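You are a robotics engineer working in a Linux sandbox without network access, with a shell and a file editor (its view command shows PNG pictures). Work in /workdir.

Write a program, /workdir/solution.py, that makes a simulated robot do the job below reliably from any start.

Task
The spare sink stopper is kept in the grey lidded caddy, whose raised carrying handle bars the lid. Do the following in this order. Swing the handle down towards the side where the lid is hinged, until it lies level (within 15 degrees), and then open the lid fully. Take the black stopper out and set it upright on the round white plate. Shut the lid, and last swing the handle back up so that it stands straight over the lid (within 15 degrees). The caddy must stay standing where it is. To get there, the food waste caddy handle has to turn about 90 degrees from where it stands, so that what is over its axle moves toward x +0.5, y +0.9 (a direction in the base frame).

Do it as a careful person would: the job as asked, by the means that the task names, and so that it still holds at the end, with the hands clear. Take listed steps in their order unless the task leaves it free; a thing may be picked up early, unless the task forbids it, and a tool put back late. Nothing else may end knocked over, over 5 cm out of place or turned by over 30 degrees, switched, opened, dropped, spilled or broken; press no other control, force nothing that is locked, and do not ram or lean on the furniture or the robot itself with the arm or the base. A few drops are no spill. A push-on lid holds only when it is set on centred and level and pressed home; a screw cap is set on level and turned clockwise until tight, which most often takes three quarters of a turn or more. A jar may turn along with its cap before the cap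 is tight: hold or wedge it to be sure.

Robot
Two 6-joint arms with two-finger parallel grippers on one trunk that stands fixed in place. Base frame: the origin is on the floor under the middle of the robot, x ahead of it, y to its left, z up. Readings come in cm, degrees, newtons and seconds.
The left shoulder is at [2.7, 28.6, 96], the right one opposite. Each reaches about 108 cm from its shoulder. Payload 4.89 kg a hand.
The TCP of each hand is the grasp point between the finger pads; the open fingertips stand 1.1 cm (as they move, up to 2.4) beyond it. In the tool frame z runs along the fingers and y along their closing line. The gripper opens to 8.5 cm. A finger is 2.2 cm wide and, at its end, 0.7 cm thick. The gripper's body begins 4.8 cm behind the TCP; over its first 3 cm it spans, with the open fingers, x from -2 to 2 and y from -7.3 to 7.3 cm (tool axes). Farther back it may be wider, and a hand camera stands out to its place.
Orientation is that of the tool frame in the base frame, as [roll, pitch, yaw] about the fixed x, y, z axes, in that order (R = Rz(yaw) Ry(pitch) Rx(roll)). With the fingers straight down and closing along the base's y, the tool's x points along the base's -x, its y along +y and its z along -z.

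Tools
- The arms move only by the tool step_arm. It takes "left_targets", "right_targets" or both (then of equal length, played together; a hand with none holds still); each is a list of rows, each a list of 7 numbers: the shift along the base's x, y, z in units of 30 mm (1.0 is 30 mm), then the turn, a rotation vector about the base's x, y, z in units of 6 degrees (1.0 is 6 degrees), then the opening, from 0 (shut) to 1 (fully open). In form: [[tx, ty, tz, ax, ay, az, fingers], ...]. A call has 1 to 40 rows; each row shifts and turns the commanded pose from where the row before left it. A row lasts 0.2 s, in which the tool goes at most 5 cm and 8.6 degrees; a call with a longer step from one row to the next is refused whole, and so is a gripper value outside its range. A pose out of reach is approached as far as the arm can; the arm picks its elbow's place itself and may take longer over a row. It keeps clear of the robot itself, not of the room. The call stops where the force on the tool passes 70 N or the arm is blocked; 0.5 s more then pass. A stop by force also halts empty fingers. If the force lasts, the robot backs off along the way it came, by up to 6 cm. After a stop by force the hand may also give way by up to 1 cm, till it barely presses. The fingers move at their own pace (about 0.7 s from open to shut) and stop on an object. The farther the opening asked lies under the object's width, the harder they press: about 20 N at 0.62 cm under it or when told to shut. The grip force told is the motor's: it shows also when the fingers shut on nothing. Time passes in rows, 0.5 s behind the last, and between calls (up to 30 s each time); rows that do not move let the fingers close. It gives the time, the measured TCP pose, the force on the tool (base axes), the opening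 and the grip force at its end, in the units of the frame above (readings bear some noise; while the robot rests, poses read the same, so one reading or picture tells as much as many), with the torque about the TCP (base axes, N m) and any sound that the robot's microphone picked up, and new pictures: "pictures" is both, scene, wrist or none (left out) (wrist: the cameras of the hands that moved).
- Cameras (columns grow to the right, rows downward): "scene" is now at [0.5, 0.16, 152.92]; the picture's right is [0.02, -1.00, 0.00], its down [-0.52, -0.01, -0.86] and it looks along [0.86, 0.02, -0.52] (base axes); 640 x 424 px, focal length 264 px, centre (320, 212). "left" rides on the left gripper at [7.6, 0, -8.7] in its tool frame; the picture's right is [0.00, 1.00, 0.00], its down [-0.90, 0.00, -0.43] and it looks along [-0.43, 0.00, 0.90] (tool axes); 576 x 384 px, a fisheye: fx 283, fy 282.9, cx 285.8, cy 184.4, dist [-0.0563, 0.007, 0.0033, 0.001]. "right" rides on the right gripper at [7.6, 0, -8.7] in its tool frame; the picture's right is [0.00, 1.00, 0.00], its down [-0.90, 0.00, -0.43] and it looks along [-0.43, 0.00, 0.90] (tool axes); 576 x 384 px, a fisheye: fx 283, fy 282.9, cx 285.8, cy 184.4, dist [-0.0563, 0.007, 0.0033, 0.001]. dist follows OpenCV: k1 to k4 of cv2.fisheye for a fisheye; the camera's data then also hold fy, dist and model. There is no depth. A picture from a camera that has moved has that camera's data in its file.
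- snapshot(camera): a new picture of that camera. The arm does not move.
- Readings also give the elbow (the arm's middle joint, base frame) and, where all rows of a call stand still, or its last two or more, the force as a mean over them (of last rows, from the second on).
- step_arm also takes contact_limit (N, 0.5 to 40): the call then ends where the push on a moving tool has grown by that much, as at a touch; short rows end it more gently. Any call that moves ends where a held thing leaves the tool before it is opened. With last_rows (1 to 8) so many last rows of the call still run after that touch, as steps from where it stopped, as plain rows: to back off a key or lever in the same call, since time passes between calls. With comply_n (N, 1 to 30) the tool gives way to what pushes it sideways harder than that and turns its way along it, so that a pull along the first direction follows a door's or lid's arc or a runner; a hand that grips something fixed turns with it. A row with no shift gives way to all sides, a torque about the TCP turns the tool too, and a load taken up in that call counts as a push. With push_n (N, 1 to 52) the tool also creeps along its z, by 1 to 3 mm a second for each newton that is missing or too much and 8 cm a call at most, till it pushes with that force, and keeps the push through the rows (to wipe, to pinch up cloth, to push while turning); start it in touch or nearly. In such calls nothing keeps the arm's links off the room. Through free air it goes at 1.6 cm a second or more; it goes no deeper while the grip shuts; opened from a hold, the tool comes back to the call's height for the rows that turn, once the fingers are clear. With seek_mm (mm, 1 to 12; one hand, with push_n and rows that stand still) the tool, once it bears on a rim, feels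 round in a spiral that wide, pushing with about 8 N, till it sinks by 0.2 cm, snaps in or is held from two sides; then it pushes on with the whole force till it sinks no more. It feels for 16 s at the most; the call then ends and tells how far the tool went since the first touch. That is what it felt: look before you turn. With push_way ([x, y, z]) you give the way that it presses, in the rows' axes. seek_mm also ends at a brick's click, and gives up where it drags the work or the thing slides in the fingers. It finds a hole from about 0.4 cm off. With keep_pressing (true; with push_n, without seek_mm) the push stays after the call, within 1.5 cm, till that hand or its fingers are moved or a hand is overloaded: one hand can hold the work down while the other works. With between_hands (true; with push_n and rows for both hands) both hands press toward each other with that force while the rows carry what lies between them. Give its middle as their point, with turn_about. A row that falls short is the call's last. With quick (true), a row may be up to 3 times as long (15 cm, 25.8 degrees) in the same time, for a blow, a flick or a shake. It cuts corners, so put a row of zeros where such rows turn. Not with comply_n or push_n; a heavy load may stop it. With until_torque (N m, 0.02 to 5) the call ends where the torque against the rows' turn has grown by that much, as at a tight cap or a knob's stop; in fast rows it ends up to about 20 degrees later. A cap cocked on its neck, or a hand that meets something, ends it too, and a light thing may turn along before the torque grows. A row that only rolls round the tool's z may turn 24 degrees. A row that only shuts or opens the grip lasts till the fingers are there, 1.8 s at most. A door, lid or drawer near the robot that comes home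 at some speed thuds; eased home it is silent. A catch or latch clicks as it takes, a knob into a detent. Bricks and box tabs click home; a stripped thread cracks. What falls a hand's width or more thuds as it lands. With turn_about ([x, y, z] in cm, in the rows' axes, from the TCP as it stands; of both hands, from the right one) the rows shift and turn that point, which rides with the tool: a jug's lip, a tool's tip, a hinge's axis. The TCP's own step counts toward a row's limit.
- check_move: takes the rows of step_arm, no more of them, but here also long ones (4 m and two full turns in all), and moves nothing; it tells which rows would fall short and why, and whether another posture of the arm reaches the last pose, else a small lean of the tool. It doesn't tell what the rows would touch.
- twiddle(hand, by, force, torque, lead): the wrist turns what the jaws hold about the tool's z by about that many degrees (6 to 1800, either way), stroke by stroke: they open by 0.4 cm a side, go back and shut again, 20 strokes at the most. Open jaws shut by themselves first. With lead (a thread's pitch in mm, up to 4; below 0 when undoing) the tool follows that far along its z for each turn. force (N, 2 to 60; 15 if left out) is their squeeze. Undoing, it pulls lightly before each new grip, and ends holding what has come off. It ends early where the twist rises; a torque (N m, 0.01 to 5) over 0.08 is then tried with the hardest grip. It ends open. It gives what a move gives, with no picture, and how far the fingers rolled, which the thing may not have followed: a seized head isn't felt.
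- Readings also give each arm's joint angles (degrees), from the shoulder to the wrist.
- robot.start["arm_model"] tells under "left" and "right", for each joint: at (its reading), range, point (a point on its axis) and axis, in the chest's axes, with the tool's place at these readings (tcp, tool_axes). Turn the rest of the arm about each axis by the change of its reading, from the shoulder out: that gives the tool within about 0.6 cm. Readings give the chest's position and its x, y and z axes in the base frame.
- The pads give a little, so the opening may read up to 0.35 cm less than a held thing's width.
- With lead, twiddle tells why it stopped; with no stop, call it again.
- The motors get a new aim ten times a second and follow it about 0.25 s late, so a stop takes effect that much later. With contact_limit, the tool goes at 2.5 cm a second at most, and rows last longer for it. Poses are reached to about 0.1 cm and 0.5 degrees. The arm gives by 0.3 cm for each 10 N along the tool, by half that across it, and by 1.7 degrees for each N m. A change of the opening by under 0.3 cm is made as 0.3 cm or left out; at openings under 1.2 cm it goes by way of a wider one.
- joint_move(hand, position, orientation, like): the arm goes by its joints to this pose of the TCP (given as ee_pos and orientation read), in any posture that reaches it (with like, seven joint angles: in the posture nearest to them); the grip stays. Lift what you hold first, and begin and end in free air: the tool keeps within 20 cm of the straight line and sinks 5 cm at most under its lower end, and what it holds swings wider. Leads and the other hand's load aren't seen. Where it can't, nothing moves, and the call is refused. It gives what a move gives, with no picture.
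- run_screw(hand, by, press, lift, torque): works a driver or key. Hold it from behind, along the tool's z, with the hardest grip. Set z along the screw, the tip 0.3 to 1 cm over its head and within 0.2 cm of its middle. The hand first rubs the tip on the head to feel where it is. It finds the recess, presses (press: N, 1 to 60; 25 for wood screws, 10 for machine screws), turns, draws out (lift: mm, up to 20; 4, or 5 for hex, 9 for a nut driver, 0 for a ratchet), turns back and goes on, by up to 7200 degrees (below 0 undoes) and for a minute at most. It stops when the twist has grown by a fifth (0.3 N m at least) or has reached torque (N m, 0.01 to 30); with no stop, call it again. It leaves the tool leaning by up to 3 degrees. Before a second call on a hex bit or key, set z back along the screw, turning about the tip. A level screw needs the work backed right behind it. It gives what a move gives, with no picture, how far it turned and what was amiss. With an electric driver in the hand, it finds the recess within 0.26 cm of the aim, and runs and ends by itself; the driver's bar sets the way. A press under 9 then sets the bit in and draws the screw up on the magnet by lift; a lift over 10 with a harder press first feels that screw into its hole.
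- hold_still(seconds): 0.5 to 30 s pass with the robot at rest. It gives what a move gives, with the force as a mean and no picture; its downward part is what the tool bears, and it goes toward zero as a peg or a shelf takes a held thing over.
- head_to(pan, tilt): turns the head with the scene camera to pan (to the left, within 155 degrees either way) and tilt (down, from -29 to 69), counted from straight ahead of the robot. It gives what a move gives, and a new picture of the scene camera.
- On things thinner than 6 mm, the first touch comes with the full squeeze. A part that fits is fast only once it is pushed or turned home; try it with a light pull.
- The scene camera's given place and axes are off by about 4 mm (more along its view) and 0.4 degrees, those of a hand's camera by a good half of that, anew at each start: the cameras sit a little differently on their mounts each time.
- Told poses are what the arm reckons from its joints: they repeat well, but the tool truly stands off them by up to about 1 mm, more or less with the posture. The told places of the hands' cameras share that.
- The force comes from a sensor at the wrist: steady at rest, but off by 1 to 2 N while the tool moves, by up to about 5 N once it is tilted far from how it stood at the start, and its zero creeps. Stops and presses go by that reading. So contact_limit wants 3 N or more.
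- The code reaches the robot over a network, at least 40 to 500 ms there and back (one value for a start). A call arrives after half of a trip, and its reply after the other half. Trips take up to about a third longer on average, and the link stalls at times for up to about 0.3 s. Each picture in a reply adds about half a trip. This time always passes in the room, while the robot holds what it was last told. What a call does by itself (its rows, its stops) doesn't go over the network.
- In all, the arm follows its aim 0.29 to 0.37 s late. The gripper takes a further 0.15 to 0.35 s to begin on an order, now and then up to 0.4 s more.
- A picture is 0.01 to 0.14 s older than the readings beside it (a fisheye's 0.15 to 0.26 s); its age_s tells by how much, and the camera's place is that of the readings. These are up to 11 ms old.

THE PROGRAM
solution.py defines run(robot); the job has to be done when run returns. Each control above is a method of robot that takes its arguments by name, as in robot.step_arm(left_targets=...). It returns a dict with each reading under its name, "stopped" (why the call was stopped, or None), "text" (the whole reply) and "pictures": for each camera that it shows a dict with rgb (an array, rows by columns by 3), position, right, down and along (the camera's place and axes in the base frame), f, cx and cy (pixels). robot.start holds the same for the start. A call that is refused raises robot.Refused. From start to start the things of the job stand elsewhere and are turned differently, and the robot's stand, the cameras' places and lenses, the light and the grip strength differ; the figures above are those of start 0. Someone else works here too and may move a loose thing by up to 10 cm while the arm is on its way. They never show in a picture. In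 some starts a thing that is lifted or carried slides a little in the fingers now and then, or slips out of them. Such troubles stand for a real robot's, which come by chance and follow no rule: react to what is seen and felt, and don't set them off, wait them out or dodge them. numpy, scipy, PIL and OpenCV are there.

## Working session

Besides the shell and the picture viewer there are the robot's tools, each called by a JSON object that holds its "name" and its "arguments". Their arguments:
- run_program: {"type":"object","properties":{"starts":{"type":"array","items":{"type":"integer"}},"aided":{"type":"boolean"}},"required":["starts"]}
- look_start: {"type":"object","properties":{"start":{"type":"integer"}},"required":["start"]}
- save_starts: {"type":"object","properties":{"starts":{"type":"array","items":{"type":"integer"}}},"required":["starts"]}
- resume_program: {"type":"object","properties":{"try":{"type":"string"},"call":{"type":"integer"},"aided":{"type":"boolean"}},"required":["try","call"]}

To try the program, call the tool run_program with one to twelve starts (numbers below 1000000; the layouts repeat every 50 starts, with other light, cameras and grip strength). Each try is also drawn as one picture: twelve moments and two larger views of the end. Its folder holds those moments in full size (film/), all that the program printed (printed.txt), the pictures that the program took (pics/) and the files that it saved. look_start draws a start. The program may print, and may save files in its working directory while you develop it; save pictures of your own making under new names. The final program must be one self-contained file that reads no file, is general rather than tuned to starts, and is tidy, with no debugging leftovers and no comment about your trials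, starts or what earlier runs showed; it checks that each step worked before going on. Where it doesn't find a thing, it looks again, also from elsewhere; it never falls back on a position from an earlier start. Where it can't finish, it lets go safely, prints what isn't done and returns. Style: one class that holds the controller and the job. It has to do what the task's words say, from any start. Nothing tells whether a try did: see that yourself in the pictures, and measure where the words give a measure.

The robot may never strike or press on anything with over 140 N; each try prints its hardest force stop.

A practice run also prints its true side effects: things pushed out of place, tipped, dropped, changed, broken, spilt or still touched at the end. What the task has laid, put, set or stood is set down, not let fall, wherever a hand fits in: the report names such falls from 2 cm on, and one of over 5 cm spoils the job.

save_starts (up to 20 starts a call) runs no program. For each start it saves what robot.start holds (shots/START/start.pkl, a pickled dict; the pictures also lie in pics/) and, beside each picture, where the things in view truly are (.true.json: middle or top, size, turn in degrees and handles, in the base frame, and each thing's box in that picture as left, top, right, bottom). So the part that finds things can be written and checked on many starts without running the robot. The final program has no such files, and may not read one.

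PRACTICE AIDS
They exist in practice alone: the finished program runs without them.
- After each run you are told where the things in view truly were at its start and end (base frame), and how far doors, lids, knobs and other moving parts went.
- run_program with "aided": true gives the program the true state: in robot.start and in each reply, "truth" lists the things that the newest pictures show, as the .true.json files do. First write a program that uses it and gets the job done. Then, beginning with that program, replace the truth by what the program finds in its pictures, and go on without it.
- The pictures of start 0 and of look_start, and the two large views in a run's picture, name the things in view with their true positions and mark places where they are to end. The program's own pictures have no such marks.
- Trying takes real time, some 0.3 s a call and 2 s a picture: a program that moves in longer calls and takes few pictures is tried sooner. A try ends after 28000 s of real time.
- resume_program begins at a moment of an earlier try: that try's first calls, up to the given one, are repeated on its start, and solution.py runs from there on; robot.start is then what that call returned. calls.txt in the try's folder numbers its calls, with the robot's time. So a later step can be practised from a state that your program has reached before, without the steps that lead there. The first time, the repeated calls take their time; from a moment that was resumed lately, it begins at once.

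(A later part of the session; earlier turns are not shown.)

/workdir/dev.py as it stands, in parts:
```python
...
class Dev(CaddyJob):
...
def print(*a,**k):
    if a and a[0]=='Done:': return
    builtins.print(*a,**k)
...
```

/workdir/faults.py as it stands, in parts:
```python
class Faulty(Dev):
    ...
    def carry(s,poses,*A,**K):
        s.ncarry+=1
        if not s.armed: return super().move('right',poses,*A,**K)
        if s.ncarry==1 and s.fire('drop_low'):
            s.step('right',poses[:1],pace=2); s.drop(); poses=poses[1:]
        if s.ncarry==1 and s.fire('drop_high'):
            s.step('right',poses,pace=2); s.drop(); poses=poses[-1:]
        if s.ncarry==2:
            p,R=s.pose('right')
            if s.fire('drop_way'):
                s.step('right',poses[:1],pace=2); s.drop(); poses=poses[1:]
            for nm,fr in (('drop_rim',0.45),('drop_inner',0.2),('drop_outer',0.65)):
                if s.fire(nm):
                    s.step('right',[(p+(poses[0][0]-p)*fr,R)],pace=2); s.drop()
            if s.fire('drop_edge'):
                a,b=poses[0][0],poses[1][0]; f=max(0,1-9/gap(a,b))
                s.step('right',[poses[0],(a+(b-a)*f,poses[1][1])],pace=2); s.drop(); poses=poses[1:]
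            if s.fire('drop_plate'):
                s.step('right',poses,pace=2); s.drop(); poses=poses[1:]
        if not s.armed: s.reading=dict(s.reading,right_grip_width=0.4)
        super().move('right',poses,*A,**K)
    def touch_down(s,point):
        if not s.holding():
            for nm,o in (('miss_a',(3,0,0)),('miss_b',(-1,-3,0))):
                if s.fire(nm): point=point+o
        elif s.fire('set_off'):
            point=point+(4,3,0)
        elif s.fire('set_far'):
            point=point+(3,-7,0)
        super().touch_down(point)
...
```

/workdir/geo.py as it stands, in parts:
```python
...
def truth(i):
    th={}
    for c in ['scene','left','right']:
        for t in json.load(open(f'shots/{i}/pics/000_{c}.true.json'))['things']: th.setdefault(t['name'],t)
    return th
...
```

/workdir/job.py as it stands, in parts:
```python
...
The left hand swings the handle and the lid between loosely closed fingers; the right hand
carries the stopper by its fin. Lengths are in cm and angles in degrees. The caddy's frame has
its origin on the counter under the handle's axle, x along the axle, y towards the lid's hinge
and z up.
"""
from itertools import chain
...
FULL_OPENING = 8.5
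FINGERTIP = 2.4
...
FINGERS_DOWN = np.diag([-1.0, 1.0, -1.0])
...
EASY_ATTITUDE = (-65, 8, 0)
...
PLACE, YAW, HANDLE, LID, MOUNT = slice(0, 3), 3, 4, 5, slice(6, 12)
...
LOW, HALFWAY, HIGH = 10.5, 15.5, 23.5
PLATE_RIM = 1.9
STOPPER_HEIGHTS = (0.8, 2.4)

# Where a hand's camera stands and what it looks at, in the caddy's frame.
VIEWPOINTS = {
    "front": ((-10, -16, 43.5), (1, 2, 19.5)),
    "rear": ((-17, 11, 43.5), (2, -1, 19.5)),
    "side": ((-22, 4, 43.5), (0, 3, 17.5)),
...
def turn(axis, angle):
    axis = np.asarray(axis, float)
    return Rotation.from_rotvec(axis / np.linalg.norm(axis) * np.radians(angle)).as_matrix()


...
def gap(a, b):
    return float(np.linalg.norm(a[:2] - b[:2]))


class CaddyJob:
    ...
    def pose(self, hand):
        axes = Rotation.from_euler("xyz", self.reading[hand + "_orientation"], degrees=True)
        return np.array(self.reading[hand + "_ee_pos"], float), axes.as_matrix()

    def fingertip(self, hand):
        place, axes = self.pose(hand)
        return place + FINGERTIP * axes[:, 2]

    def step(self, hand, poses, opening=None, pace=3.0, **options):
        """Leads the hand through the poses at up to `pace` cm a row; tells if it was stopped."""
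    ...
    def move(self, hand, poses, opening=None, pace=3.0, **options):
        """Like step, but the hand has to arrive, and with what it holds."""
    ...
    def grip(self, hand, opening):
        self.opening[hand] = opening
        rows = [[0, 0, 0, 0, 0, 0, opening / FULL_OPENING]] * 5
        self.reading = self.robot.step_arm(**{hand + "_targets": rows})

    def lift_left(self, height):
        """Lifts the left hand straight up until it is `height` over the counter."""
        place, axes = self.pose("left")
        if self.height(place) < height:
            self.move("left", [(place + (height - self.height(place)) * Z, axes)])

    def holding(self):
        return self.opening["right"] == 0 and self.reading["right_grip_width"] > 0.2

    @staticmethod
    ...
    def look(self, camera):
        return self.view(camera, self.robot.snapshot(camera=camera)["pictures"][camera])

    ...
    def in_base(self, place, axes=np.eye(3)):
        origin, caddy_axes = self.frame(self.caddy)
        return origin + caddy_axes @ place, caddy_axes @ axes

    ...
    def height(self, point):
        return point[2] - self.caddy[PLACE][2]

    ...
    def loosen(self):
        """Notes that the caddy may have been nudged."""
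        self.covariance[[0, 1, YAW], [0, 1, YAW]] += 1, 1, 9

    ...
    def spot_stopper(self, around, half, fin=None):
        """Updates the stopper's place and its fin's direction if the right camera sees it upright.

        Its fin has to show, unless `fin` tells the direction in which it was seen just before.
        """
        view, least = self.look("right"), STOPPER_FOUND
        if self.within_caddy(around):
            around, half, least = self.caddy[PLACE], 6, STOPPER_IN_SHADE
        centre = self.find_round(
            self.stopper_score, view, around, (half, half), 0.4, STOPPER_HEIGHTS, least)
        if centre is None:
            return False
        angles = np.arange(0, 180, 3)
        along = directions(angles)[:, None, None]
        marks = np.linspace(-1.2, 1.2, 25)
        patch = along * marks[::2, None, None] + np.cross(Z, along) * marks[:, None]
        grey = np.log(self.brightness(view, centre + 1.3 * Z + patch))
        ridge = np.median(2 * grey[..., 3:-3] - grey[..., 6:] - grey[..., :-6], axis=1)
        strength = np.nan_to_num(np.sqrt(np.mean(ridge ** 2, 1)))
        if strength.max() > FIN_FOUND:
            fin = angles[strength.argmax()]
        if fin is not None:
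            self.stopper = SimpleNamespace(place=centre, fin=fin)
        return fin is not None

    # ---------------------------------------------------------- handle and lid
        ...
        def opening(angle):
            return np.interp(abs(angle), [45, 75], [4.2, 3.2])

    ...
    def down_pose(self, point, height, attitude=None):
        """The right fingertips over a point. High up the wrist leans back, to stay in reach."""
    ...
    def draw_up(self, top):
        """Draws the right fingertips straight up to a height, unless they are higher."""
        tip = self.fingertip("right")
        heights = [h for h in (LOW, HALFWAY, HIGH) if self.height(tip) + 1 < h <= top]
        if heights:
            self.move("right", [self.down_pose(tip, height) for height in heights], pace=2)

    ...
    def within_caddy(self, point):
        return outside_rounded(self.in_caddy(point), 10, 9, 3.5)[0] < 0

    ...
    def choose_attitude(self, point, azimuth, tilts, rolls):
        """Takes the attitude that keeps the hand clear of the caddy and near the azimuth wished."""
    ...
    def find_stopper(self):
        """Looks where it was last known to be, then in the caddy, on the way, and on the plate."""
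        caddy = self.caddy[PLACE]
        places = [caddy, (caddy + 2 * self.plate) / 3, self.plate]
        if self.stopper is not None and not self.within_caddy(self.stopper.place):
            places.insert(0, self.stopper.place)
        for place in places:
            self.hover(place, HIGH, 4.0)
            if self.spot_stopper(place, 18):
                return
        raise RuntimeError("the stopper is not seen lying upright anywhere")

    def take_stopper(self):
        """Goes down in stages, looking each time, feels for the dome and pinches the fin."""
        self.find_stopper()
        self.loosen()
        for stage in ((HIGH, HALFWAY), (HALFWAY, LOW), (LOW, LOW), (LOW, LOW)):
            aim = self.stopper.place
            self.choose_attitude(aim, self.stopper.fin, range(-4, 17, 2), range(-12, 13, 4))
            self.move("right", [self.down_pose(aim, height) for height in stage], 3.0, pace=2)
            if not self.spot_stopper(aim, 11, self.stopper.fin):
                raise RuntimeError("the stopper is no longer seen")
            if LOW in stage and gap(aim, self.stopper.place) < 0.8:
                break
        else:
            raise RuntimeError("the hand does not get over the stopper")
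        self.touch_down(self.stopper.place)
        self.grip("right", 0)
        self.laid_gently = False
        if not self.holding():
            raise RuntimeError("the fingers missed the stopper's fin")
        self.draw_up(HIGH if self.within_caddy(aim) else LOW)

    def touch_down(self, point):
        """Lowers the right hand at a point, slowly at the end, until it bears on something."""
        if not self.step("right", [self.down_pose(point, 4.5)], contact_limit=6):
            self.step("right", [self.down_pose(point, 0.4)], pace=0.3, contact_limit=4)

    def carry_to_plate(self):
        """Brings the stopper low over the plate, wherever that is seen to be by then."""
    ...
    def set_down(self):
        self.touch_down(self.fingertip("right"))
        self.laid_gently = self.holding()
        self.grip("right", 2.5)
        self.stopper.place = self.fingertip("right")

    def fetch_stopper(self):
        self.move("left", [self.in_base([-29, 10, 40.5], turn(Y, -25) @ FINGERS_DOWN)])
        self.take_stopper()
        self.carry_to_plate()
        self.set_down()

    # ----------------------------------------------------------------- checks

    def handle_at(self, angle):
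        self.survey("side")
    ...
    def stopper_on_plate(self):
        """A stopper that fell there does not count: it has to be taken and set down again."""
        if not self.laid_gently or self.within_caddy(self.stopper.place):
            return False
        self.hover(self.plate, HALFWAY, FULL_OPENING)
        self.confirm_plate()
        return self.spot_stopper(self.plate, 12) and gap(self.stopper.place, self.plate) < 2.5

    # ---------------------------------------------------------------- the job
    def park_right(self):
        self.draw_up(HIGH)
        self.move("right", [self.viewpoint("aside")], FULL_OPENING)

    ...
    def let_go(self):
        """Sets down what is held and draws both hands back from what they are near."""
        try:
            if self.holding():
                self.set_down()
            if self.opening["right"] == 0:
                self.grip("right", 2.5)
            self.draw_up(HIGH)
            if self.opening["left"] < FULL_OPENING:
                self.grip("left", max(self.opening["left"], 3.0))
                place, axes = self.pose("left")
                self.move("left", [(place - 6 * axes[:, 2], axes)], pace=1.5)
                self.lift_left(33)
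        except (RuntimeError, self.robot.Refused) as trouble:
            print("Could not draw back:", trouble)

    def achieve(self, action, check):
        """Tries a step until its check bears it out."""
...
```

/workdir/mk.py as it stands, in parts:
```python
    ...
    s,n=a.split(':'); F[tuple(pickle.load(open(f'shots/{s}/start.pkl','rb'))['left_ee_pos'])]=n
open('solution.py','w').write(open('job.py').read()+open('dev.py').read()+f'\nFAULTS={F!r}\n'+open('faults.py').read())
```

```bash
cd /workdir && python - <<'E'
s=open('job.py').read()
def rep(a,b):
    global s
    assert s.count(a)==1,a
    s=s.replace(a,b)
rep('''carries the stopper by its fin. Lengths are in cm and angles in degrees. The caddy's frame has
its origin on the counter under the handle's axle, x along the axle, y towards the lid's hinge
and z up.
''','''carries the stopper by its fin, and the two turn it over together if it has fallen upside down.
Lengths are in cm and angles in degrees. The caddy's frame has its origin on the counter under the
handle's axle, x along the axle, y towards the lid's hinge and z up.
''')
rep('''    def holding(self):
        return self.opening["right"] == 0 and self.reading["right_grip_width"] > 0.2
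''','''    def holding(self, hand="right"):
        return self.opening[hand] == 0 and self.reading[hand + "_grip_width"] > 0.2
''')
rep('''        """Updates the stopper's place and its fin's direction if the right camera sees it upright.

        Its fin has to show, unless `fin` tells the direction in which it was seen just before.
        """
''','''        """Updates the stopper's place and its fin's direction if the right camera sees it.

        `fin` is the direction seen just before, if any. Without a fin it lies upside down, and
        is out of reach if that is in the caddy.
        """
''')
rep('''        if fin is not None:
            self.stopper = SimpleNamespace(place=centre, fin=fin)
        return fin is not None
''','''        if fin is None and self.within_caddy(centre):
            return False
        self.stopper = SimpleNamespace(place=centre, fin=fin)
        return True
''')
rep('''        raise RuntimeError("the stopper is not seen lying upright anywhere")
''','''        raise RuntimeError("the stopper is not seen where it can be taken")
''')
rep('''        """Goes down in stages, looking each time, feels for the dome and pinches the fin."""
        self.find_stopper()
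        self.loosen()
        for stage in ((HIGH, HALFWAY), (HALFWAY, LOW), (LOW, LOW), (LOW, LOW)):
            aim = self.stopper.place
            self.choose_attitude(aim, self.stopper.fin, range(-4, 17, 2), range(-12, 13, 4))
            self.move("right", [self.down_pose(aim, height) for height in stage], 3.0, pace=2)
            if not self.spot_stopper(aim, 11, self.stopper.fin):
''','''        """Goes down in stages, looking each time, touches it and grips its fin or else its plug."""
        self.find_stopper()
        self.loosen()
        for stage in ((HIGH, HALFWAY), (HALFWAY, LOW), (LOW, LOW), (LOW, LOW)):
            aim, fin = self.stopper.place, self.stopper.fin
            if fin is None:
                self.choose_attitude(aim, EASY_ATTITUDE[0], (0,), (0,))
            else:
                self.choose_attitude(aim, fin, range(-4, 17, 2), range(-12, 13, 4))
            way = [self.down_pose(aim, height) for height in stage]
            self.move("right", way, PLUG_WIDTH + 0.8 if fin is None else 3.0, pace=2)
            if not self.spot_stopper(aim, 11, fin):
''')
rep('''"the fingers missed the stopper's fin"''','''"the fingers missed the stopper"''')
rep('''[self.down_pose(point, 0.4)], pace=0.3''','''[self.down_pose(point, -1)], pace=0.3''')
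rep('''        self.grip("right", 2.5)
        self.stopper.place = self.fingertip("right")

''','''        self.release_right()
        self.stopper.place = self.fingertip("right")

    def release_right(self):
        self.grip("right", min(self.reading["right_grip_width"] + 2, FULL_OPENING))

    def release_left(self):
        """Lowers what the left hand holds until it touches, lets go and draws back."""
        place, axes = self.pose("left")
        if self.holding("left"):
            down = (4 - self.height(place)) * Z
            self.step("left", [(place + down, axes)], pace=0.3, contact_limit=4)
        self.grip("left", max(self.opening["left"], 3.0))
        self.move("left", [(self.pose("left")[0] - 6 * axes[:, 2], axes)], pace=1.5)
        self.lift_left(33)

    def turn_over(self):
        """The left hand takes the stopper by its edge, rolls it over and lays it on the plate."""
        def edge_pose(middle, roll, back=2.4):
            axes = turn(Z, 45) @ turn(X, -45) @ FINGERS_DOWN @ turn(Z, roll)
            return middle - (FINGERTIP + back) * axes[:, 2], axes

        self.move("right", [self.down_pose(self.caddy[PLACE] + HANDOVER, LOW, (-45, -45, 0))])
        place, axes = self.pose("right")
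        self.stopper.place = middle = place + 1.2 * axes[:, 2]
        self.move("left", [edge_pose(middle, 180, back) for back in (22, 6)], 4.0)
        self.move("left", [edge_pose(middle, 180)], contact_limit=6)
        self.grip("left", 0)
        if not self.holding("left"):
            raise RuntimeError("the left fingers missed the stopper's edge")
        self.release_right()
        self.move("right", [(place - 8 * axes[:, 2], axes)])
        self.park_right()
        self.stopper.place = self.plate
        way = [edge_pose(middle, -90), edge_pose(middle, 0), edge_pose(self.plate + 5 * Z, 0)]
        self.move("left", way)
        self.release_left()

''')
rep('''        self.take_stopper()
        self.carry_to_plate()
        self.set_down()
''','''        self.take_stopper()
        if self.reading["right_grip_width"] > PLUG_WIDTH / 2:
            self.turn_over()
        else:
            self.carry_to_plate()
            self.set_down()
''')
rep('''        return self.spot_stopper(self.plate, 12) and gap(self.stopper.place, self.plate) < 2.5
''','''        upright = self.spot_stopper(self.plate, 12) and self.stopper.fin is not None
        return upright and gap(self.stopper.place, self.plate) < 2.5
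''')
rep('''            if self.holding():
                self.set_down()
            if self.opening["right"] == 0:
                self.grip("right", 2.5)
            self.draw_up(HIGH)
            if self.opening["left"] < FULL_OPENING:
                self.grip("left", max(self.opening["left"], 3.0))
                place, axes = self.pose("left")
                self.move("left", [(place - 6 * axes[:, 2], axes)], pace=1.5)
                self.lift_left(33)
''','''            if self.opening["left"] < FULL_OPENING:
                self.release_left()
            if self.holding():
                self.set_down()
            if self.opening["right"] == 0:
                self.release_right()
            self.draw_up(HIGH)
''')
rep('''        self.move("left", [self.in_base([-29, 10, 40.5], turn(Y, -25) @ FINGERS_DOWN)])
''','''        aside = self.in_base([-29, 10, 40.5], turn(Y, -25) @ FINGERS_DOWN)
        self.move("left", [aside], FULL_OPENING)
''')
rep('''STOPPER_HEIGHTS = (0.8, 2.4)
''','''STOPPER_HEIGHTS = (0.8, 2.4)

# The width of the plug under the stopper, and how far from the caddy the hands pass it over.
PLUG_WIDTH = 7.5
HANDOVER = np.array([-19.0, -22.0, 0.0])
''')
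open('job.py','w').write(s)
E
awk 'length>100' job.py
cat > h1.py <<'E'

def run(robot):
    j=Dev(robot); j.caddy[:6]=[62.06,15.15,91.3,-29.85,94,108]; j.plate=np.array([50.6,-27.8,93.4]); j.covariance=np.eye(12)*.01
    j.stopper=SimpleNamespace(place=np.array([56,-8,113.]),fin=90)
    j.achieve(j.fetch_stopper,j.stopper_on_plate)
E
cat job.py dev.py h1.py > solution.py
```

```text
(no output)
```

{"name": "resume_program", "arguments": {"try": "020_start65", "call": 49, "aided": true}}

```text
start 65: the program crashed; ended at 192 s after 31 calls; force stops 0; side effects: stopper tipped; picture: runs/022_start65/film.png
truly, at the start (base frame, cm): food waste caddy handle middle [62.0, 15.0, 116.9], turned to 0.0 degrees (shut -94.0, open 94.0); food waste caddy lid middle [62.0, 14.9, 111.0], turned to -0.0 degrees (shut 0.0, open 108.0); side plate middle [49.8, -27.3, 92.5], turned 94.0 degrees
truly, at the end (base frame, cm): food waste caddy handle middle [66.7, 23.1, 106.8], turned to -94.0 degrees (shut -94.0, open 94.0); food waste caddy lid middle [68.5, 26.3, 119.4], turned to 108.0 degrees (shut 0.0, open 108.0); sink stopper middle [41.5, -5.5, 92.4], turned -134.0 degrees; side plate middle [49.4, -27.5, 92.5], turned 89.0 degrees; food waste caddy middle [62.0, 15.0, 100.9], turned -30.0 degrees
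truly, parts that move: food waste caddy handle turns from -94 (shut) to 94 (open) degrees: 0 at the start, -94 to 0 on the way, -94 at the end; food waste caddy lid turns from 0 (shut) to 108 (open) degrees: -0 at the start, -0 to 108 on the way, 108 at the end; kettle switch turns from 0 (shut) to 14 (open) degrees: 0 at the start, 0 to 0 on the way, 0 at the end; kettle lid turns from 0 (shut) to 82 (open) degrees: -0 at the start, -0 to -0 on the way, -0 at the end; right base cupboard door turns from 0 (shut) to 108 (open) degrees: 0 at the start, 0 to 0 on the way, 0 at the end
Setback: the left arm fell short
Setback: the left arm fell short
Setback: the left arm fell short
Setback: the left arm fell short
Setback: the left arm fell short
Setback: the left arm fell short
Setback: the left arm fell short
Setback: the left arm fell short
Traceback (most recent call last):
  File "solution.py", line 932, in run
    j.achieve(j.fetch_stopper,j.stopper_on_plate)
    ~~~~~~~~~^^^^^^^^^^^^^^^^^^^^^^^^^^^^^^^^^^^^
  File "solution.py", line 854, in achieve
    raise RuntimeError(f"it did not work in {TRIES} tries")
RuntimeError: it did not work in 8 tries
```

```bash
cd /workdir && cut -c1-220 runs/022_start65/log.txt | head -40
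```

```text
#1 t=122.2 left n=1 p=[41.88, 38.31, 131.85] F=[0.7, 0.3, 0.5] w=8.51/0.1 q=[-33, -29, 0, 91, 74, 68, -60]  
#2 t=123.2 right n=1 p=[55.3, -7.95, 117.1] F=[0.7, 0.3, 0.8] w=4.0/0.1 q=[25, 6, 0, 84, 104, 99, -90]  
  round stopper_score [ 48.3 -14.7  92.1] 0.75 [48.0, -14.2, 92.6] -165.0 166
  stopper True namespace(place=array([ 48.3, -14.7,  92.1]), fin=None)
  attitude [-65.   0.   0.] 15.08
#4 t=127.1 right n=10 p=[48.1, -14.7, 109.12] F=[0.2, 0.4, 0.8] w=8.35/0.1 q=[18, -3, 0, 102, 104, 90, -97]  
  round stopper_score [ 48.2 -14.4  92.1] 0.71 [48.0, -14.2, 92.6] -165.0 166
  stopper True namespace(place=array([ 48.2, -14.4,  92.1]), fin=None)
  attitude [-65.   0.   0.] 14.87
#6 t=129.3 right n=4 p=[48.25, -14.36, 104.28] F=[-0.2, 0.2, 0.0] w=8.35/0.1 q=[18, 1, 0, 104, 105, 90, -97]  
  round stopper_score [ 48.1 -14.5  92.1] 0.7 [48.0, -14.2, 92.6] -165.0 166
  stopper True namespace(place=array([ 48.1, -14.5,  92.1]), fin=None)
#8 t=133.1 right n=3 p=[48.08, -14.49, 98.14] F=[-0.2, 0.0, 0.4] w=8.35/0.0 q=[18, 4, 0, 110, 114, 90, -97]  
#9 t=136.9 right n=19 p=[48.09, -14.47, 94.5] F=[-0.7, -0.4, 0.4] w=8.35/0.7 q=[18, 6, 0, 114, 120, 90, -97] STOP stopped in row 15 (right hand): the force on the tool changed by as much as was asked; the commanded pose 
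#10 t=139.9 right n=5 p=[48.03, -14.55, 94.93] F=[-3.0, -1.2, 10.6] w=5.36/29.9 q=[18, 6, 0, 114, 119, 90, -98]  
#11 t=142.9 right n=5 p=[48.04, -14.55, 103.72] F=[0.4, 0.0, -0.6] w=5.24/28.4 q=[18, 1, 0, 105, 106, 90, -97]  
#12 t=145.3 right n=8 p=[44.3, -8.02, 103.46] F=[-2.7, 1.0, -1.2] w=5.24/26.9 q=[9, 10, 0, 98, 78, 55, -135]  
#13 t=150.3 left n=21 p=[39.55, -3.27, 108.48] F=[0.2, 0.5, 2.1] w=4.05/0.1 q=[37, -5, 0, 125, 165, 85, -96]  
#14 t=152.5 left n=2 p=[41.28, -5.01, 106.0] F=[0.8, 0.3, 1.9] w=4.05/0.1 q=[38, 1, 0, 124, 170, 85, -95]  
#15 t=154.9 left n=5 p=[41.11, -4.64, 105.49] F=[-5.5, 13.4, -1.7] w=0.64/32.7 q=[38, 0, 0, 124, 168, 86, -95]  
#16 t=161.6 right n=5 p=[44.71, -8.4, 103.87] F=[5.9, -8.7, 6.6] w=2.16/0.8 q=[9, 10, 0, 98, 77, 55, -136]  
#17 t=163.0 right n=3 p=[47.91, -11.75, 108.71] F=[-2.9, 0.8, -1.1] w=2.0/0.1 q=[5, 11, 0, 88, 67, 57, -140]  
#18 t=165.4 right n=8 p=[46.16, -10.78, 117.07] F=[0.5, 0.9, 1.1] w=2.0/0.0 q=[23, -8, 0, 98, 104, 90, -92]  
#19 t=168.1 right n=9 p=[50.9, -16.27, 129.77] F=[-1.4, 3.2, 2.9] w=8.49/0.0 q=[-3, -12, 0, 88, 90, 54, -69]  
#20 t=171.3 left n=34 p=[41.25, -5.01, 105.99] F=[0.8, -0.5, 0.7] w=0.6/32.7 q=[38, 1, 0, 124, 170, 85, -175]  
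#21 t=177.2 left n=36 p=[41.23, -5.0, 99.06] F=[1.2, -0.3, 2.3] w=0.6/32.9 q=[38, 8, 0, 129, 182, 85, -175] STOP stopped in row 25 (left hand): the force on the tool changed by as much as was asked; the commanded pose no
#22 t=179.6 left n=5 p=[41.22, -5.0, 99.06] F=[0.7, 0.0, 2.0] w=2.99/0.1 q=[38, 8, 0, 129, 182, 85, -175]  
#23 t=181.5 left n=5 p=[38.18, -2.1, 103.29] F=[1.1, -0.1, 1.7] w=2.99/0.1 q=[37, -2, 0, 132, 175, 85, -176]  
#24 t=184.1 left n=8 p=[38.18, -2.18, 124.36] F=[0.6, 0.2, 1.2] w=2.99/0.1 q=[37, -15, 0, 109, 139, 85, -176]  
#25 t=185.7 left n=26 p=[38.17, -2.18, 124.35] F=[0.9, -0.7, 1.0] w=8.51/0.0 q=[37, -15, 0, 109, 139, 85, -175]  
#26 t=186.7 left n=26 p=[38.07, -2.16, 124.33] F=[0.8, 0.0, 1.5] w=8.51/0.1 q=[38, -15, 0, 109, 139, 85, -175]  
#27 t=187.8 left n=26 p=[38.08, -2.17, 124.33] F=[0.9, -0.4, 1.6] w=8.51/0.0 q=[38, -15, 0, 109, 139, 85, -175]  
#28 t=188.8 left n=26 p=[37.97, -2.07, 124.47] F=[1.1, 0.2, 1.3] w=8.51/0.0 q=[38, -15, 0, 109, 138, 85, -175]  
#29 t=189.8 left n=26 p=[37.96, -2.09, 124.47] F=[1.0, -0.4, 1.7] w=8.51/0.0 q=[38, -15, 0, 109, 138, 86, -176]  
#30 t=190.8 left n=26 p=[37.86, -2.1, 124.47] F=[1.7, 0.3, 1.6] w=8.51/0.1 q=[38, -15, 0, 109, 138, 86, -175]  
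#31 t=191.8 left n=26 p=[37.87, -2.1, 124.47] F=[1.5, 0.1, 1.6] w=8.51/0.1 q=[38, -15, 0, 109, 138, 86, -175]  
```

```bash
cd /workdir && ls runs/022_start65/film; python - <<'E'
from PIL import Image
import glob
fs=sorted(glob.glob('runs/022_start65/film/*.png'))
W=Image.new('RGB',(1600,1000))
for k,f in enumerate(fs[2:10]):
    im=Image.open(f).convert('RGB'); w,h=im.size
    W.paste(im.crop((int(w*.45),int(h*.35),int(w*.8),int(h*.35+w*.35*1.25))).resize((400,500),Image.BICUBIC),(k%4*400,k//4*500))
W.save('v/m.png'); print(im.size)
E
```

```text
00_120s.png
01_127s.png
02_127s.png
03_137s.png
04_145s.png
05_155s.png
06_155s.png
07_165s.png
08_177s.png
09_187s.png
10_187s.png
11_192s.png
(640, 400)
```

View /workdir/v/m.png

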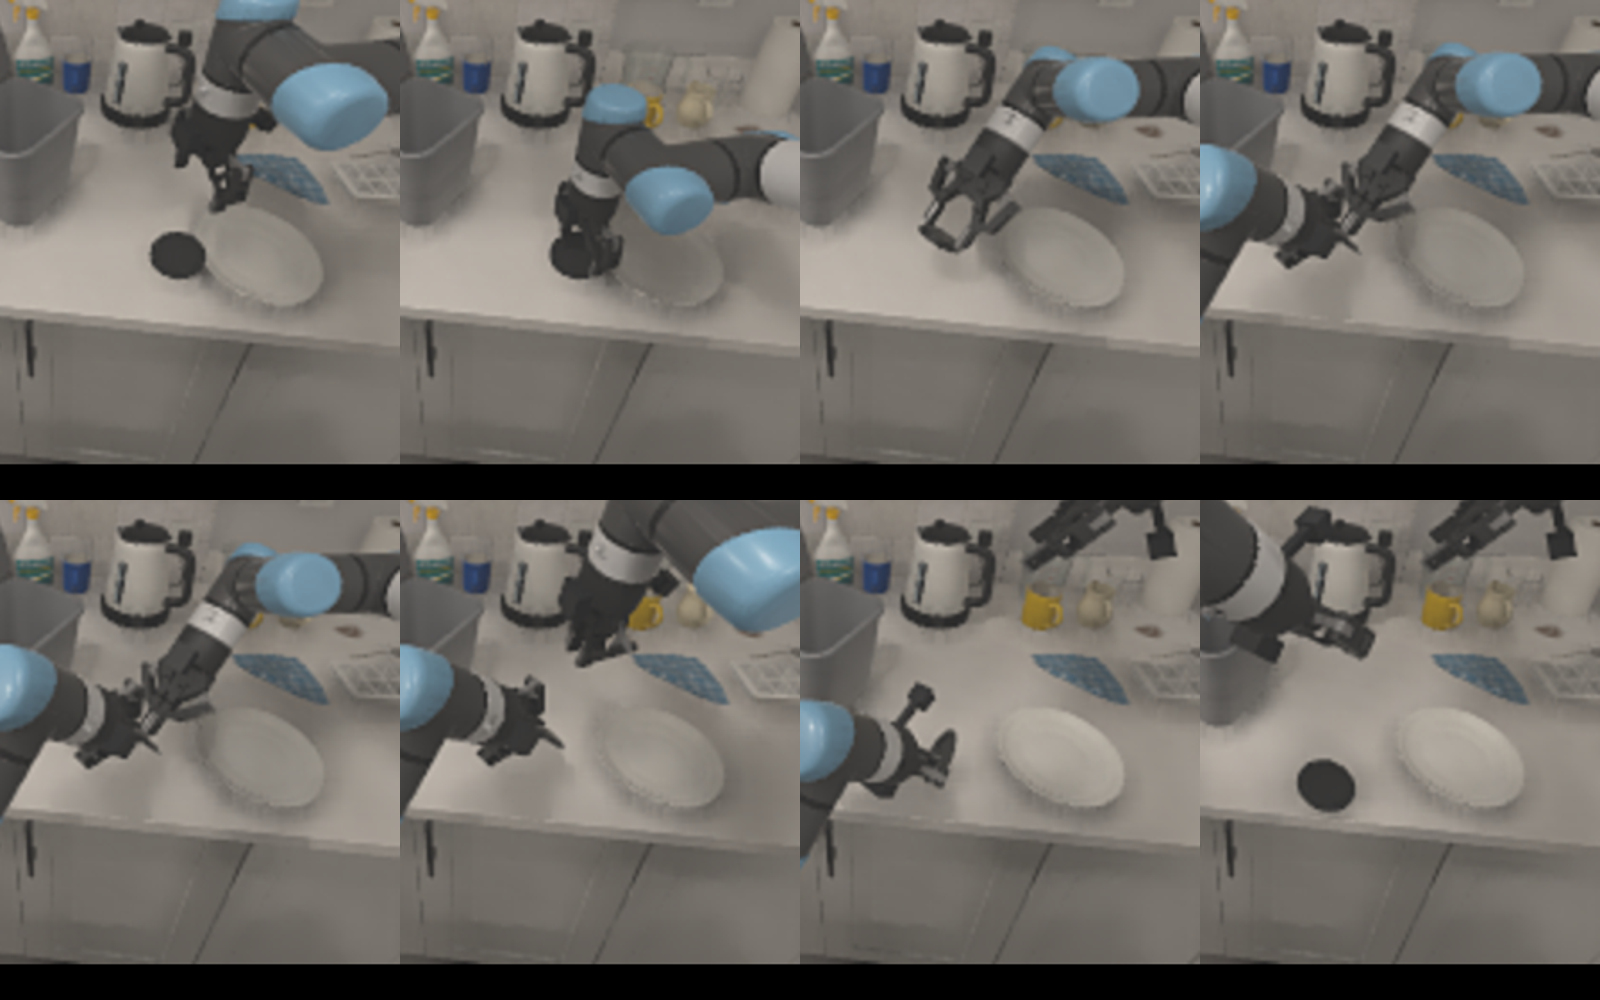

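```bash
cd /workdir && cat > h1.py <<'E'

def run(robot):
    j=Dev(robot); j.caddy[:6]=[62.06,15.15,91.3,-29.85,94,108]; j.plate=np.array([50.6,-27.8,93.4]); j.covariance=np.eye(12)*.01
    j.opening['right']=8.3
    def show(tag):
        j.look('right'); t=j.robot.truth['sink stopper']; r=j.reading
        print(tag,r['right_ee_pos'],r['right_grip_width'],r['right_finger_force'],r['right_contact_force'],t['centre'],t['yaw'],t['tilt'])
    show('start')
    for o in (7.9,7.5,7.1,6.7,6.2):
        j.grip('right',o); show(o)
    p,a=j.pose('right'); j.move('right',[(p+5*Z,a)]); show('up')
    j.grip('right',0); show(0)
E
cat job.py dev.py h1.py > solution.py; sed -n 1,14p runs/022_start65/calls.txt; wc -l runs/022_start65/calls.txt
```

```text
1 12.2 s step_arm
2 14.9 s step_arm
3 15.3 s snapshot
4 21.2 s step_arm
5 21.4 s snapshot
6 25.2 s step_arm
7 25.5 s snapshot
8 29.6 s step_arm
9 29.8 s snapshot
10 30.2 s snapshot
11 34.4 s step_arm
12 34.6 s snapshot
13 35.0 s snapshot
14 37.7 s step_arm
80 runs/022_start65/calls.txt
```

{"name": "resume_program", "arguments": {"try": "022_start65", "call": 58, "aided": true}}

```text
start 65: the program ran to its end; ended at 156 s after 15 calls; force stops 0; side effects: stopper tipped; sink stopper was let fall 5 cm into its place; picture: runs/023_start65/film.png
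truly, at the start (base frame, cm): food waste caddy handle middle [62.0, 15.0, 116.9], turned to 0.0 degrees (shut -94.0, open 94.0); food waste caddy lid middle [62.0, 14.9, 111.0], turned to -0.0 degrees (shut 0.0, open 108.0); side plate middle [49.8, -27.3, 92.5], turned 94.0 degrees
truly, at the end (base frame, cm): food waste caddy handle middle [66.7, 23.1, 106.8], turned to -94.0 degrees (shut -94.0, open 94.0); food waste caddy lid middle [68.5, 26.3, 119.4], turned to 108.0 degrees (shut 0.0, open 108.0); sink stopper middle [48.4, -14.4, 92.6], turned -175.0 degrees; side plate middle [50.3, -27.4, 92.5], turned 99.0 degrees; food waste caddy middle [62.0, 15.0, 100.9], turned -30.0 degrees; blue dish cloth middle [71.6, -38.6, 91.9], its own corners [[73.4, -38.9, 91.7], [63.5, -45.5, 91.9], [78.0, -44.3, 91.6], [77.3, -29.8, 91.8]], 73% lying open; kettle switch middle [82.8, -9.4, 95.3], turned to 0.0 degrees (shut 0.0, open 14.0); kettle middle [92.3, -12.2, 102.9], turned -120.0 degrees
truly, parts that move: food waste caddy handle turns from -94 (shut) to 94 (open) degrees: 0 at the start, -94 to 0 on the way, -94 at the end; food waste caddy lid turns from 0 (shut) to 108 (open) degrees: -0 at the start, -0 to 108 on the way, 108 at the end; kettle switch turns from 0 (shut) to 14 (open) degrees: 0 at the start, 0 to 0 on the way, 0 at the end; kettle lid turns from 0 (shut) to 82 (open) degrees: -0 at the start, -0 to -0 on the way, -0 at the end; right base cupboard door turns from 0 (shut) to 108 (open) degrees: 0 at the start, 0 to 0 on the way, 0 at the end
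start [48.11, -14.47, 94.49] 8.35 0.1 [-0.7, -0.4, 0.4] [48.0, -14.2, 92.6] -165.0 165
7.9 [48.1, -14.48, 94.58] 8.0 2.7 [-0.2, 0.4, 2.2] [48.1, -14.1, 92.6] -165.0 165
7.5 [48.15, -14.43, 94.74] 7.64 3.6 [0.3, 0.9, 2.9] [48.1, -14.1, 92.7] -165.0 164
7.1 [48.15, -14.48, 94.73] 7.59 12.4 [0.1, -0.4, 3.4] [47.9, -14.8, 92.7] -172.0 163
6.7 [48.11, -14.39, 94.71] 6.97 6.1 [-1.4, 2.2, 3.4] [48.3, -14.8, 92.5] -172.0 166
6.2 [48.11, -14.43, 94.82] 6.49 7.0 [-0.4, 2.2, 6.1] [48.3, -14.9, 92.5] -172.0 166
up [48.05, -14.49, 99.59] 6.39 5.2 [0.3, 0.2, -0.9] [48.3, -14.4, 92.9] -173.0 166
0 [48.07, -14.48, 99.61] 0.0 27.0 [0.2, 0.1, -0.4] [48.4, -14.4, 92.6] -175.0 165
```

```bash
cd /workdir && python - <<'E'
from PIL import Image
import glob
fs=sorted(glob.glob('runs/023_start65/pics/*right.png'))[-8:]
W=Image.new('RGB',(1600,700))
for k,f in enumerate(fs):
    im=Image.open(f).convert('RGB')
    W.paste(im.crop((166,110,406,320)).resize((400,350),Image.BICUBIC).point(lambda v:int(255*(v/255)**0.6)),(k%4*400,k//4*350))
W.save('v/m.png')
E
```

```text
(no output)
```

View /workdir/v/m.png

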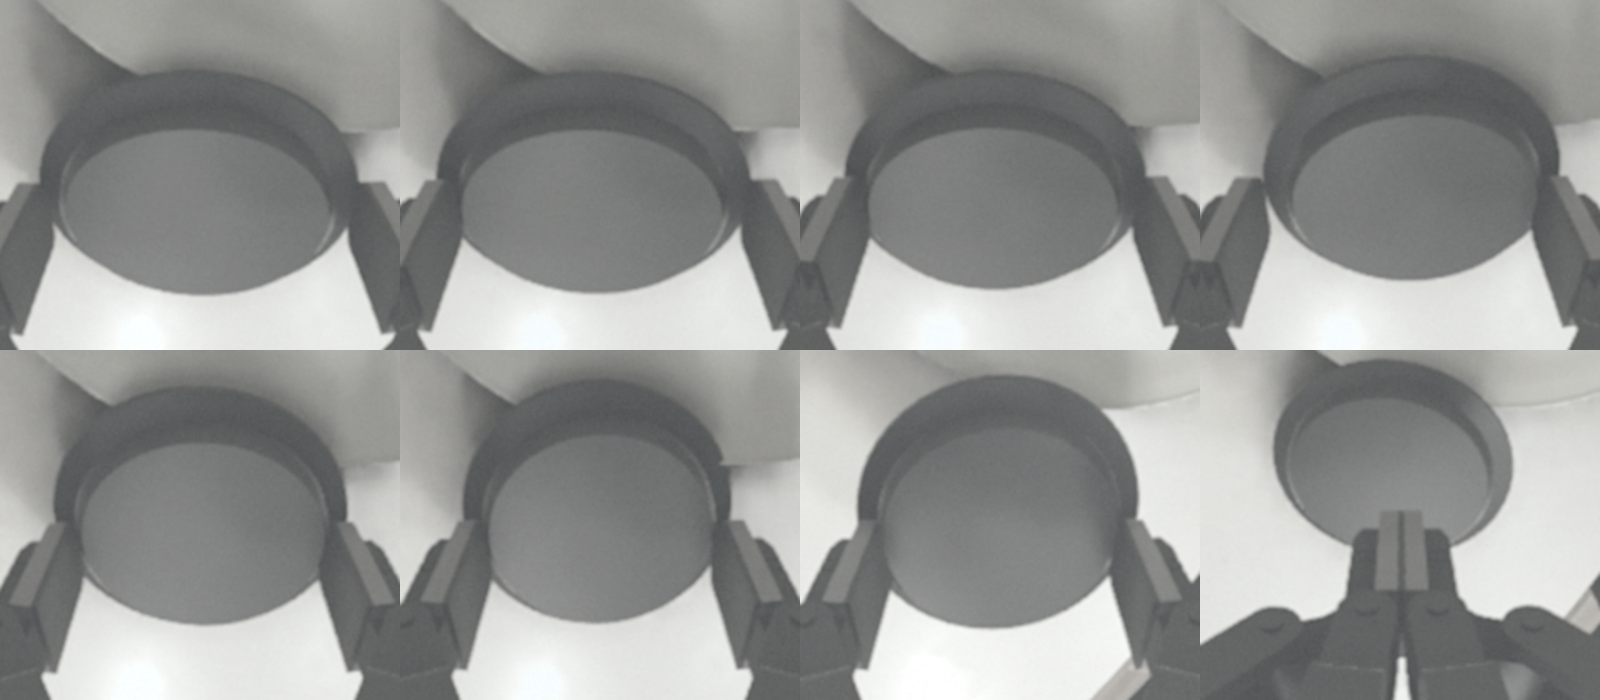

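```bash
cd /workdir && python - <<'E'
s=open('job.py').read()
def rep(a,b):
    global s
    assert s.count(a)==1,a
    s=s.replace(a,b)
rep('''        return self.opening[hand] == 0 and self.reading[hand + "_grip_width"] > 0.2
''','''        pinching = self.opening[hand] in (0, PLUG_SQUEEZED)
        width, force = (self.reading[hand + key] for key in ("_grip_width", "_finger_force"))
        return pinching and width > 0.2 and force > 2
''')
rep('''# The width of the plug under the stopper, and how far from the caddy the hands pass it over.
PLUG_WIDTH = 7.5
''','''# The openings that pass and that hold the soft plug under the stopper, and where the hands pass
# the stopper over, from the caddy.
PLUG_CLEARED, PLUG_SQUEEZED = 8.3, 5.8
''')
rep('PLUG_WIDTH + 0.8 if fin','PLUG_CLEARED if fin')
rep('''        self.grip("right", 0)
''','''        self.grip("right", PLUG_SQUEEZED if self.stopper.fin is None else 0)
''')
rep('''        if self.reading["right_grip_width"] > PLUG_WIDTH / 2:
''','''        if self.stopper.fin is None:
''')
rep('for back in (22, 6)], 4.0)','for back in (22, 7)], 5.0)')
rep('edge_pose(middle, -90)','edge_pose(middle, 90)')
rep('''self.grip("right", min(self.reading["right_grip_width"] + 2, FULL_OPENING))''','''self.grip("right", min(self.opening["right"] + 2.5, FULL_OPENING))''')
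open('job.py','w').write(s)
E
cat > h1.py <<'E'

def run(robot):
    j=Dev(robot); j.caddy[:6]=[62.06,15.15,91.3,-29.85,94,108]; j.plate=np.array([50.6,-27.8,93.4]); j.covariance=np.eye(12)*.01
    j.stopper=SimpleNamespace(place=np.array([56,-8,113.]),fin=90)
    j.achieve(j.fetch_stopper,j.stopper_on_plate)
E
cat job.py dev.py h1.py > solution.py
```

```text
(no output)
```

{"name": "resume_program", "arguments": {"try": "020_start65", "call": 49, "aided": true}}

```text
start 65: the program ran to its end; ended at 225 s after 47 calls; force stops 2, the hardest at 81 N; side effects: none; picture: runs/024_start65/film.png
truly, at the start (base frame, cm): food waste caddy handle middle [62.0, 15.0, 116.9], turned to 0.0 degrees (shut -94.0, open 94.0); food waste caddy lid middle [62.0, 14.9, 111.0], turned to -0.0 degrees (shut 0.0, open 108.0); side plate middle [49.8, -27.3, 92.5], turned 94.0 degrees
truly, at the end (base frame, cm): food waste caddy handle middle [66.7, 23.1, 106.8], turned to -94.0 degrees (shut -94.0, open 94.0); food waste caddy lid middle [68.5, 26.3, 119.4], turned to 108.0 degrees (shut 0.0, open 108.0); sink stopper middle [49.6, -27.1, 93.1], turned 115.0 degrees; side plate middle [49.6, -27.5, 92.5], turned 91.0 degrees; blue dish cloth middle [71.6, -38.6, 91.9], its own corners [[73.4, -38.9, 91.7], [63.5, -45.5, 91.9], [78.0, -44.3, 91.6], [77.3, -29.8, 91.8]], 73% lying open; kettle switch middle [82.8, -9.4, 95.3], turned to 0.0 degrees (shut 0.0, open 14.0); ice cube tray middle [69.0, -62.0, 93.1], turned -88.0 degrees; mug middle [89.0, -35.0, 96.2], turned -160.0 degrees; food waste caddy middle [62.0, 15.0, 100.9], turned -30.0 degrees
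truly, parts that move: food waste caddy handle turns from -94 (shut) to 94 (open) degrees: 0 at the start, -94 to 0 on the way, -94 at the end; food waste caddy lid turns from 0 (shut) to 108 (open) degrees: -0 at the start, -0 to 108 on the way, 108 at the end; kettle switch turns from 0 (shut) to 14 (open) degrees: 0 at the start, 0 to 0 on the way, 0 at the end; kettle lid turns from 0 (shut) to 82 (open) degrees: -0 at the start, -0 to -0 on the way, -0 at the end; right base cupboard door turns from 0 (shut) to 108 (open) degrees: 0 at the start, 0 to 0 on the way, 0 at the end
Setback: the left arm was stopped: stopped in row 5 (right hand): the force on the tool passed its limit at 81 N (the readings are from after the stop) (hand on the other arm); the commanded pose is now the measured one
Setback: the left arm was stopped: stopped in row 4 (left hand): the force on the tool passed its limit at 70 N (the readings are from after the stop) (hand on the other arm); the commanded pose is now the measured one
```

```bash
cd /workdir && cut -c1-170 runs/024_start65/log.txt | sed -n 12,60p
```

```text
  stopper True namespace(place=array([ 48.2, -14.5,  92.1]), fin=None)
#8 t=133.0 right n=3 p=[48.16, -14.51, 98.19] F=[-0.3, -0.4, 0.2] w=8.35/0.2 q=[18, 4, 0, 110, 114, 90, -97]  
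#9 t=136.8 right n=19 p=[48.19, -14.49, 94.57] F=[-2.0, 0.7, 4.3] w=8.21/2.9 q=[18, 6, 0, 114, 120, 90, -97] STOP stopped in row 15 (right hand): the force on the tool ch
#10 t=139.6 right n=5 p=[48.13, -14.44, 94.71] F=[-2.0, -0.4, 6.9] w=6.37/15.4 q=[18, 6, 0, 113, 119, 90, -98]  
#11 t=141.4 right n=5 p=[48.15, -14.46, 104.05] F=[-0.2, -0.1, -0.8] w=6.28/14.3 q=[18, 1, 0, 104, 105, 90, -97]  
#12 t=143.8 right n=8 p=[44.27, -8.09, 103.43] F=[-2.0, 0.6, -1.1] w=6.28/13.7 q=[9, 10, 0, 98, 78, 55, -136]  
#13 t=148.8 left n=21 p=[39.04, -2.78, 109.17] F=[0.6, 0.5, 2.2] w=5.04/0.1 q=[37, -7, 0, 126, 164, 84, -96]  
#14 t=151.5 left n=2 p=[41.21, -5.03, 106.03] F=[0.7, 0.1, 1.8] w=5.04/0.1 q=[38, 0, 0, 124, 169, 85, -95]  
#15 t=154.5 left n=5 p=[40.53, -5.52, 106.11] F=[-19.8, -11.6, 3.1] w=1.13/33.5 q=[38, 0, 0, 124, 168, 83, -97]  
#16 t=156.7 right n=5 p=[44.25, -8.11, 103.46] F=[-1.4, 1.3, -0.9] w=8.35/0.3 q=[9, 10, 0, 98, 78, 55, -136]  
#17 t=158.1 right n=3 p=[48.28, -12.09, 109.12] F=[-2.6, 0.7, -0.4] w=8.33/0.1 q=[5, 12, 0, 87, 66, 58, -140]  
#18 t=160.6 right n=8 p=[46.49, -11.16, 117.08] F=[0.2, 1.1, 1.2] w=8.33/0.1 q=[22, -8, 0, 98, 104, 90, -93]  
#19 t=163.2 right n=9 p=[50.93, -16.29, 129.74] F=[-1.4, 2.8, 2.9] w=8.33/0.1 q=[-3, -12, 0, 88, 90, 54, -69]  
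#20 t=170.8 left n=34 p=[48.19, -25.4, 101.94] F=[0.6, 0.4, 0.6] w=0.6/32.5 q=[49, 30, 0, 92, 167, 93, 93]  
#21 t=174.4 left n=23 p=[48.19, -25.4, 98.45] F=[1.2, 0.3, 1.8] w=0.6/32.2 q=[49, 33, 0, 94, 172, 93, 93] STOP stopped in row 14 (left hand): the force on the tool change
#22 t=176.8 left n=5 p=[48.19, -25.4, 98.47] F=[0.8, -0.1, 2.5] w=2.99/0.6 q=[49, 32, 0, 94, 171, 93, 93]  
#23 t=178.6 left n=5 p=[45.21, -22.37, 102.72] F=[1.2, 0.5, 1.3] w=2.99/0.0 q=[49, 25, 0, 99, 169, 93, 93]  
#24 t=181.0 left n=8 p=[45.17, -22.37, 124.37] F=[-1.8, 0.3, 0.2] w=2.99/0.2 q=[50, 15, 0, 79, 140, 93, 93]  
#25 t=182.6 left n=21 p=[44.29, -16.17, 123.8] F=[0.0, -2.3, 1.8] w=8.51/0.0 q=[48, 10, 0, 80, 126, 97, 78] STOP stopped in row 5 (right hand): the force on the tool pass
#26 t=183.9 left n=19 p=[43.82, -12.82, 123.42] F=[0.2, -0.8, 1.3] w=8.51/0.0 q=[47, 7, 0, 82, 122, 98, 70] STOP stopped in row 4 (left hand): the force on the tool passe
#27 t=188.3 left n=18 p=[41.76, 38.18, 131.87] F=[0.8, 0.0, 1.1] w=8.51/0.0 q=[-32, -29, 0, 90, 72, 68, -60]  
#28 t=191.2 right n=10 p=[49.93, -27.53, 117.08] F=[1.1, 0.3, 0.9] w=4.05/0.1 q=[6, -14, 0, 104, 107, 99, -110]  
  round stopper_score [ 49.5 -26.9  92.1] 0.93 [49.1, -26.7, 93.1] 60.0 0
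  stopper True namespace(place=array([ 49.5, -26.9,  92.1]), fin=np.int64(63))
  attitude [-100.    6.    0.] 23.8
#30 t=195.5 right n=10 p=[49.36, -26.63, 109.1] F=[0.4, -0.3, 0.2] w=2.97/0.0 q=[6, -7, 0, 106, 101, 96, -74]  
  round stopper_score [ 49.4 -26.9  92.1] 0.96 [49.1, -26.7, 93.1] 60.0 0
  stopper True namespace(place=array([ 49.4, -26.9,  92.1]), fin=np.int64(57))
  attitude [-100.    6.    0.] 23.85
#32 t=198.1 right n=4 p=[49.44, -26.7, 104.26] F=[0.4, -1.6, 0.0] w=2.97/0.0 q=[6, -3, 0, 108, 103, 96, -74]  
  round stopper_score [ 49.4 -26.9  92.1] 0.97 [49.1, -26.7, 93.1] 60.0 0
  stopper True namespace(place=array([ 49.4, -26.9,  92.1]), fin=np.int64(60))
#34 t=201.9 right n=3 p=[49.42, -26.63, 98.17] F=[0.4, -0.5, -0.3] w=2.97/0.1 q=[6, 0, 0, 115, 112, 96, -74]  
#35 t=204.9 right n=19 p=[49.45, -26.62, 95.45] F=[0.4, -0.8, 0.2] w=2.97/0.1 q=[6, 1, 0, 117, 117, 96, -74] STOP stopped in row 11 (right hand): the force on the tool ch
#36 t=207.7 right n=5 p=[49.4, -26.59, 95.52] F=[-0.5, -1.0, 3.0] w=0.39/30.3 q=[6, 1, 0, 117, 117, 95, -74]  
#37 t=209.7 right n=5 p=[49.42, -26.59, 104.14] F=[0.5, -0.9, -1.1] w=0.39/30.0 q=[6, -3, 0, 108, 103, 96, -74]  
  attitude [-65.   6.   0.] 25.09
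#38 t=211.7 right n=6 p=[50.53, -27.56, 104.18] F=[0.0, -1.1, -1.0] w=0.39/29.8 q=[5, -4, 0, 110, 108, 96, -111]  
  round plate_score [ 49.6 -27.2  93.2] 0.66 [49.6, -27.5, 92.5] 91.0 0
#40 t=213.3 right n=2 p=[49.47, -27.04, 100.17] F=[0.2, -0.5, -0.5] w=0.39/29.8 q=[5, -4, 0, 116, 114, 95, -110]  
#41 t=215.0 right n=1 p=[49.47, -26.96, 98.24] F=[0.8, -0.6, -0.8] w=0.39/29.8 q=[5, -2, 0, 117, 117, 96, -110]  
#42 t=217.7 right n=19 p=[49.51, -27.02, 95.95] F=[0.7, -0.9, 0.8] w=0.39/30.1 q=[5, -1, 0, 120, 121, 95, -110] STOP stopped in row 10 (right hand): the force on the tool
#43 t=219.9 right n=5 p=[49.5, -27.01, 95.95] F=[0.3, -0.6, 0.0] w=2.48/0.0 q=[5, -1, 0, 120, 121, 95, -110]  
#44 t=222.3 right n=8 p=[49.3, -27.0, 109.22] F=[1.0, -0.9, -0.6] w=2.48/0.1 q=[5, -10, 0, 108, 106, 96, -110]  
#45 t=223.9 right n=1 p=[49.25, -26.87, 109.16] F=[1.1, -0.8, -0.4] w=8.51/0.0 q=[7, -9, 0, 109, 107, 98, -108]  
  round plate_score [ 49.6 -27.2  93.2] 0.58 [49.6, -27.5, 92.5] 91.0 0
  round stopper_score [ 50.  -27.3  92.1] 0.99 [49.6, -27.1, 93.1] 115.0 0
  stopper True namespace(place=array([ 50. , -27.3,  92.1]), fin=np.int64(114))
```

```bash
cd /workdir && python - <<'E'
s=open('job.py').read()
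def rep(a,b):
    global s
    assert s.count(a)==1,a
    s=s.replace(a,b)
a=s.index('    def turn_over(self):'); b=s.index('    def fetch_stopper')
s=s[:a]+'''    def turn_over(self):
        """The left hand takes the stopper by its edge, rolls it fin up and lays it down."""
        self.move("right", [self.down_pose(self.caddy[PLACE] + HANDOVER, LOW, (-45, -45, 0))])
        place, axes = self.pose("right")
        self.stopper.place = place + 1.2 * axes[:, 2]

        def edge_pose(roll, back=0):
            slant = turn(Z, 45) @ turn(X, -45) @ FINGERS_DOWN @ turn(Z, roll)
            return self.stopper.place - (FINGERTIP + 2.2 + back) * slant[:, 2], slant

        self.move("left", [edge_pose(180, 20), edge_pose(180, 5)], 5.0)
        self.move("left", [edge_pose(180)], contact_limit=6)
        self.grip("left", 0)
        if not self.holding("left"):
            raise RuntimeError("the left fingers missed the stopper's edge")
        self.release_right()
        self.move("right", [(place - 16 * axes[:, 2], axes)])
        self.move("left", [edge_pose(90), edge_pose(0)])
        self.release_left()

'''+s[b:]
rep('[-19.0, -22.0, 0.0]','[-16.0, -23.0, 0.0]')
open('job.py','w').write(s)
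f=open('faults.py').read()
f=f.replace("""    def touch_down(s,point):
""","""    def turn_over(s):
        s.armed=False; print('turn over',s.robot.truth.get('sink stopper',{}).get('centre')); super().turn_over()
    def touch_down(s,point):
""")
f=f.replace("s.reading=dict(s.reading,right_grip_width=0.4)","s.reading=dict(s.reading,right_grip_width=0.4,right_finger_force=20)")
f=f.replace("""        s.ncarry+=1
        if not s.armed:""","""        s.ncarry+=1
        if not s.armed or s.opening['right']:""")
open('faults.py','w').write(f)
E
cat job.py dev.py h1.py > solution.py
```

```text
(no output)
```

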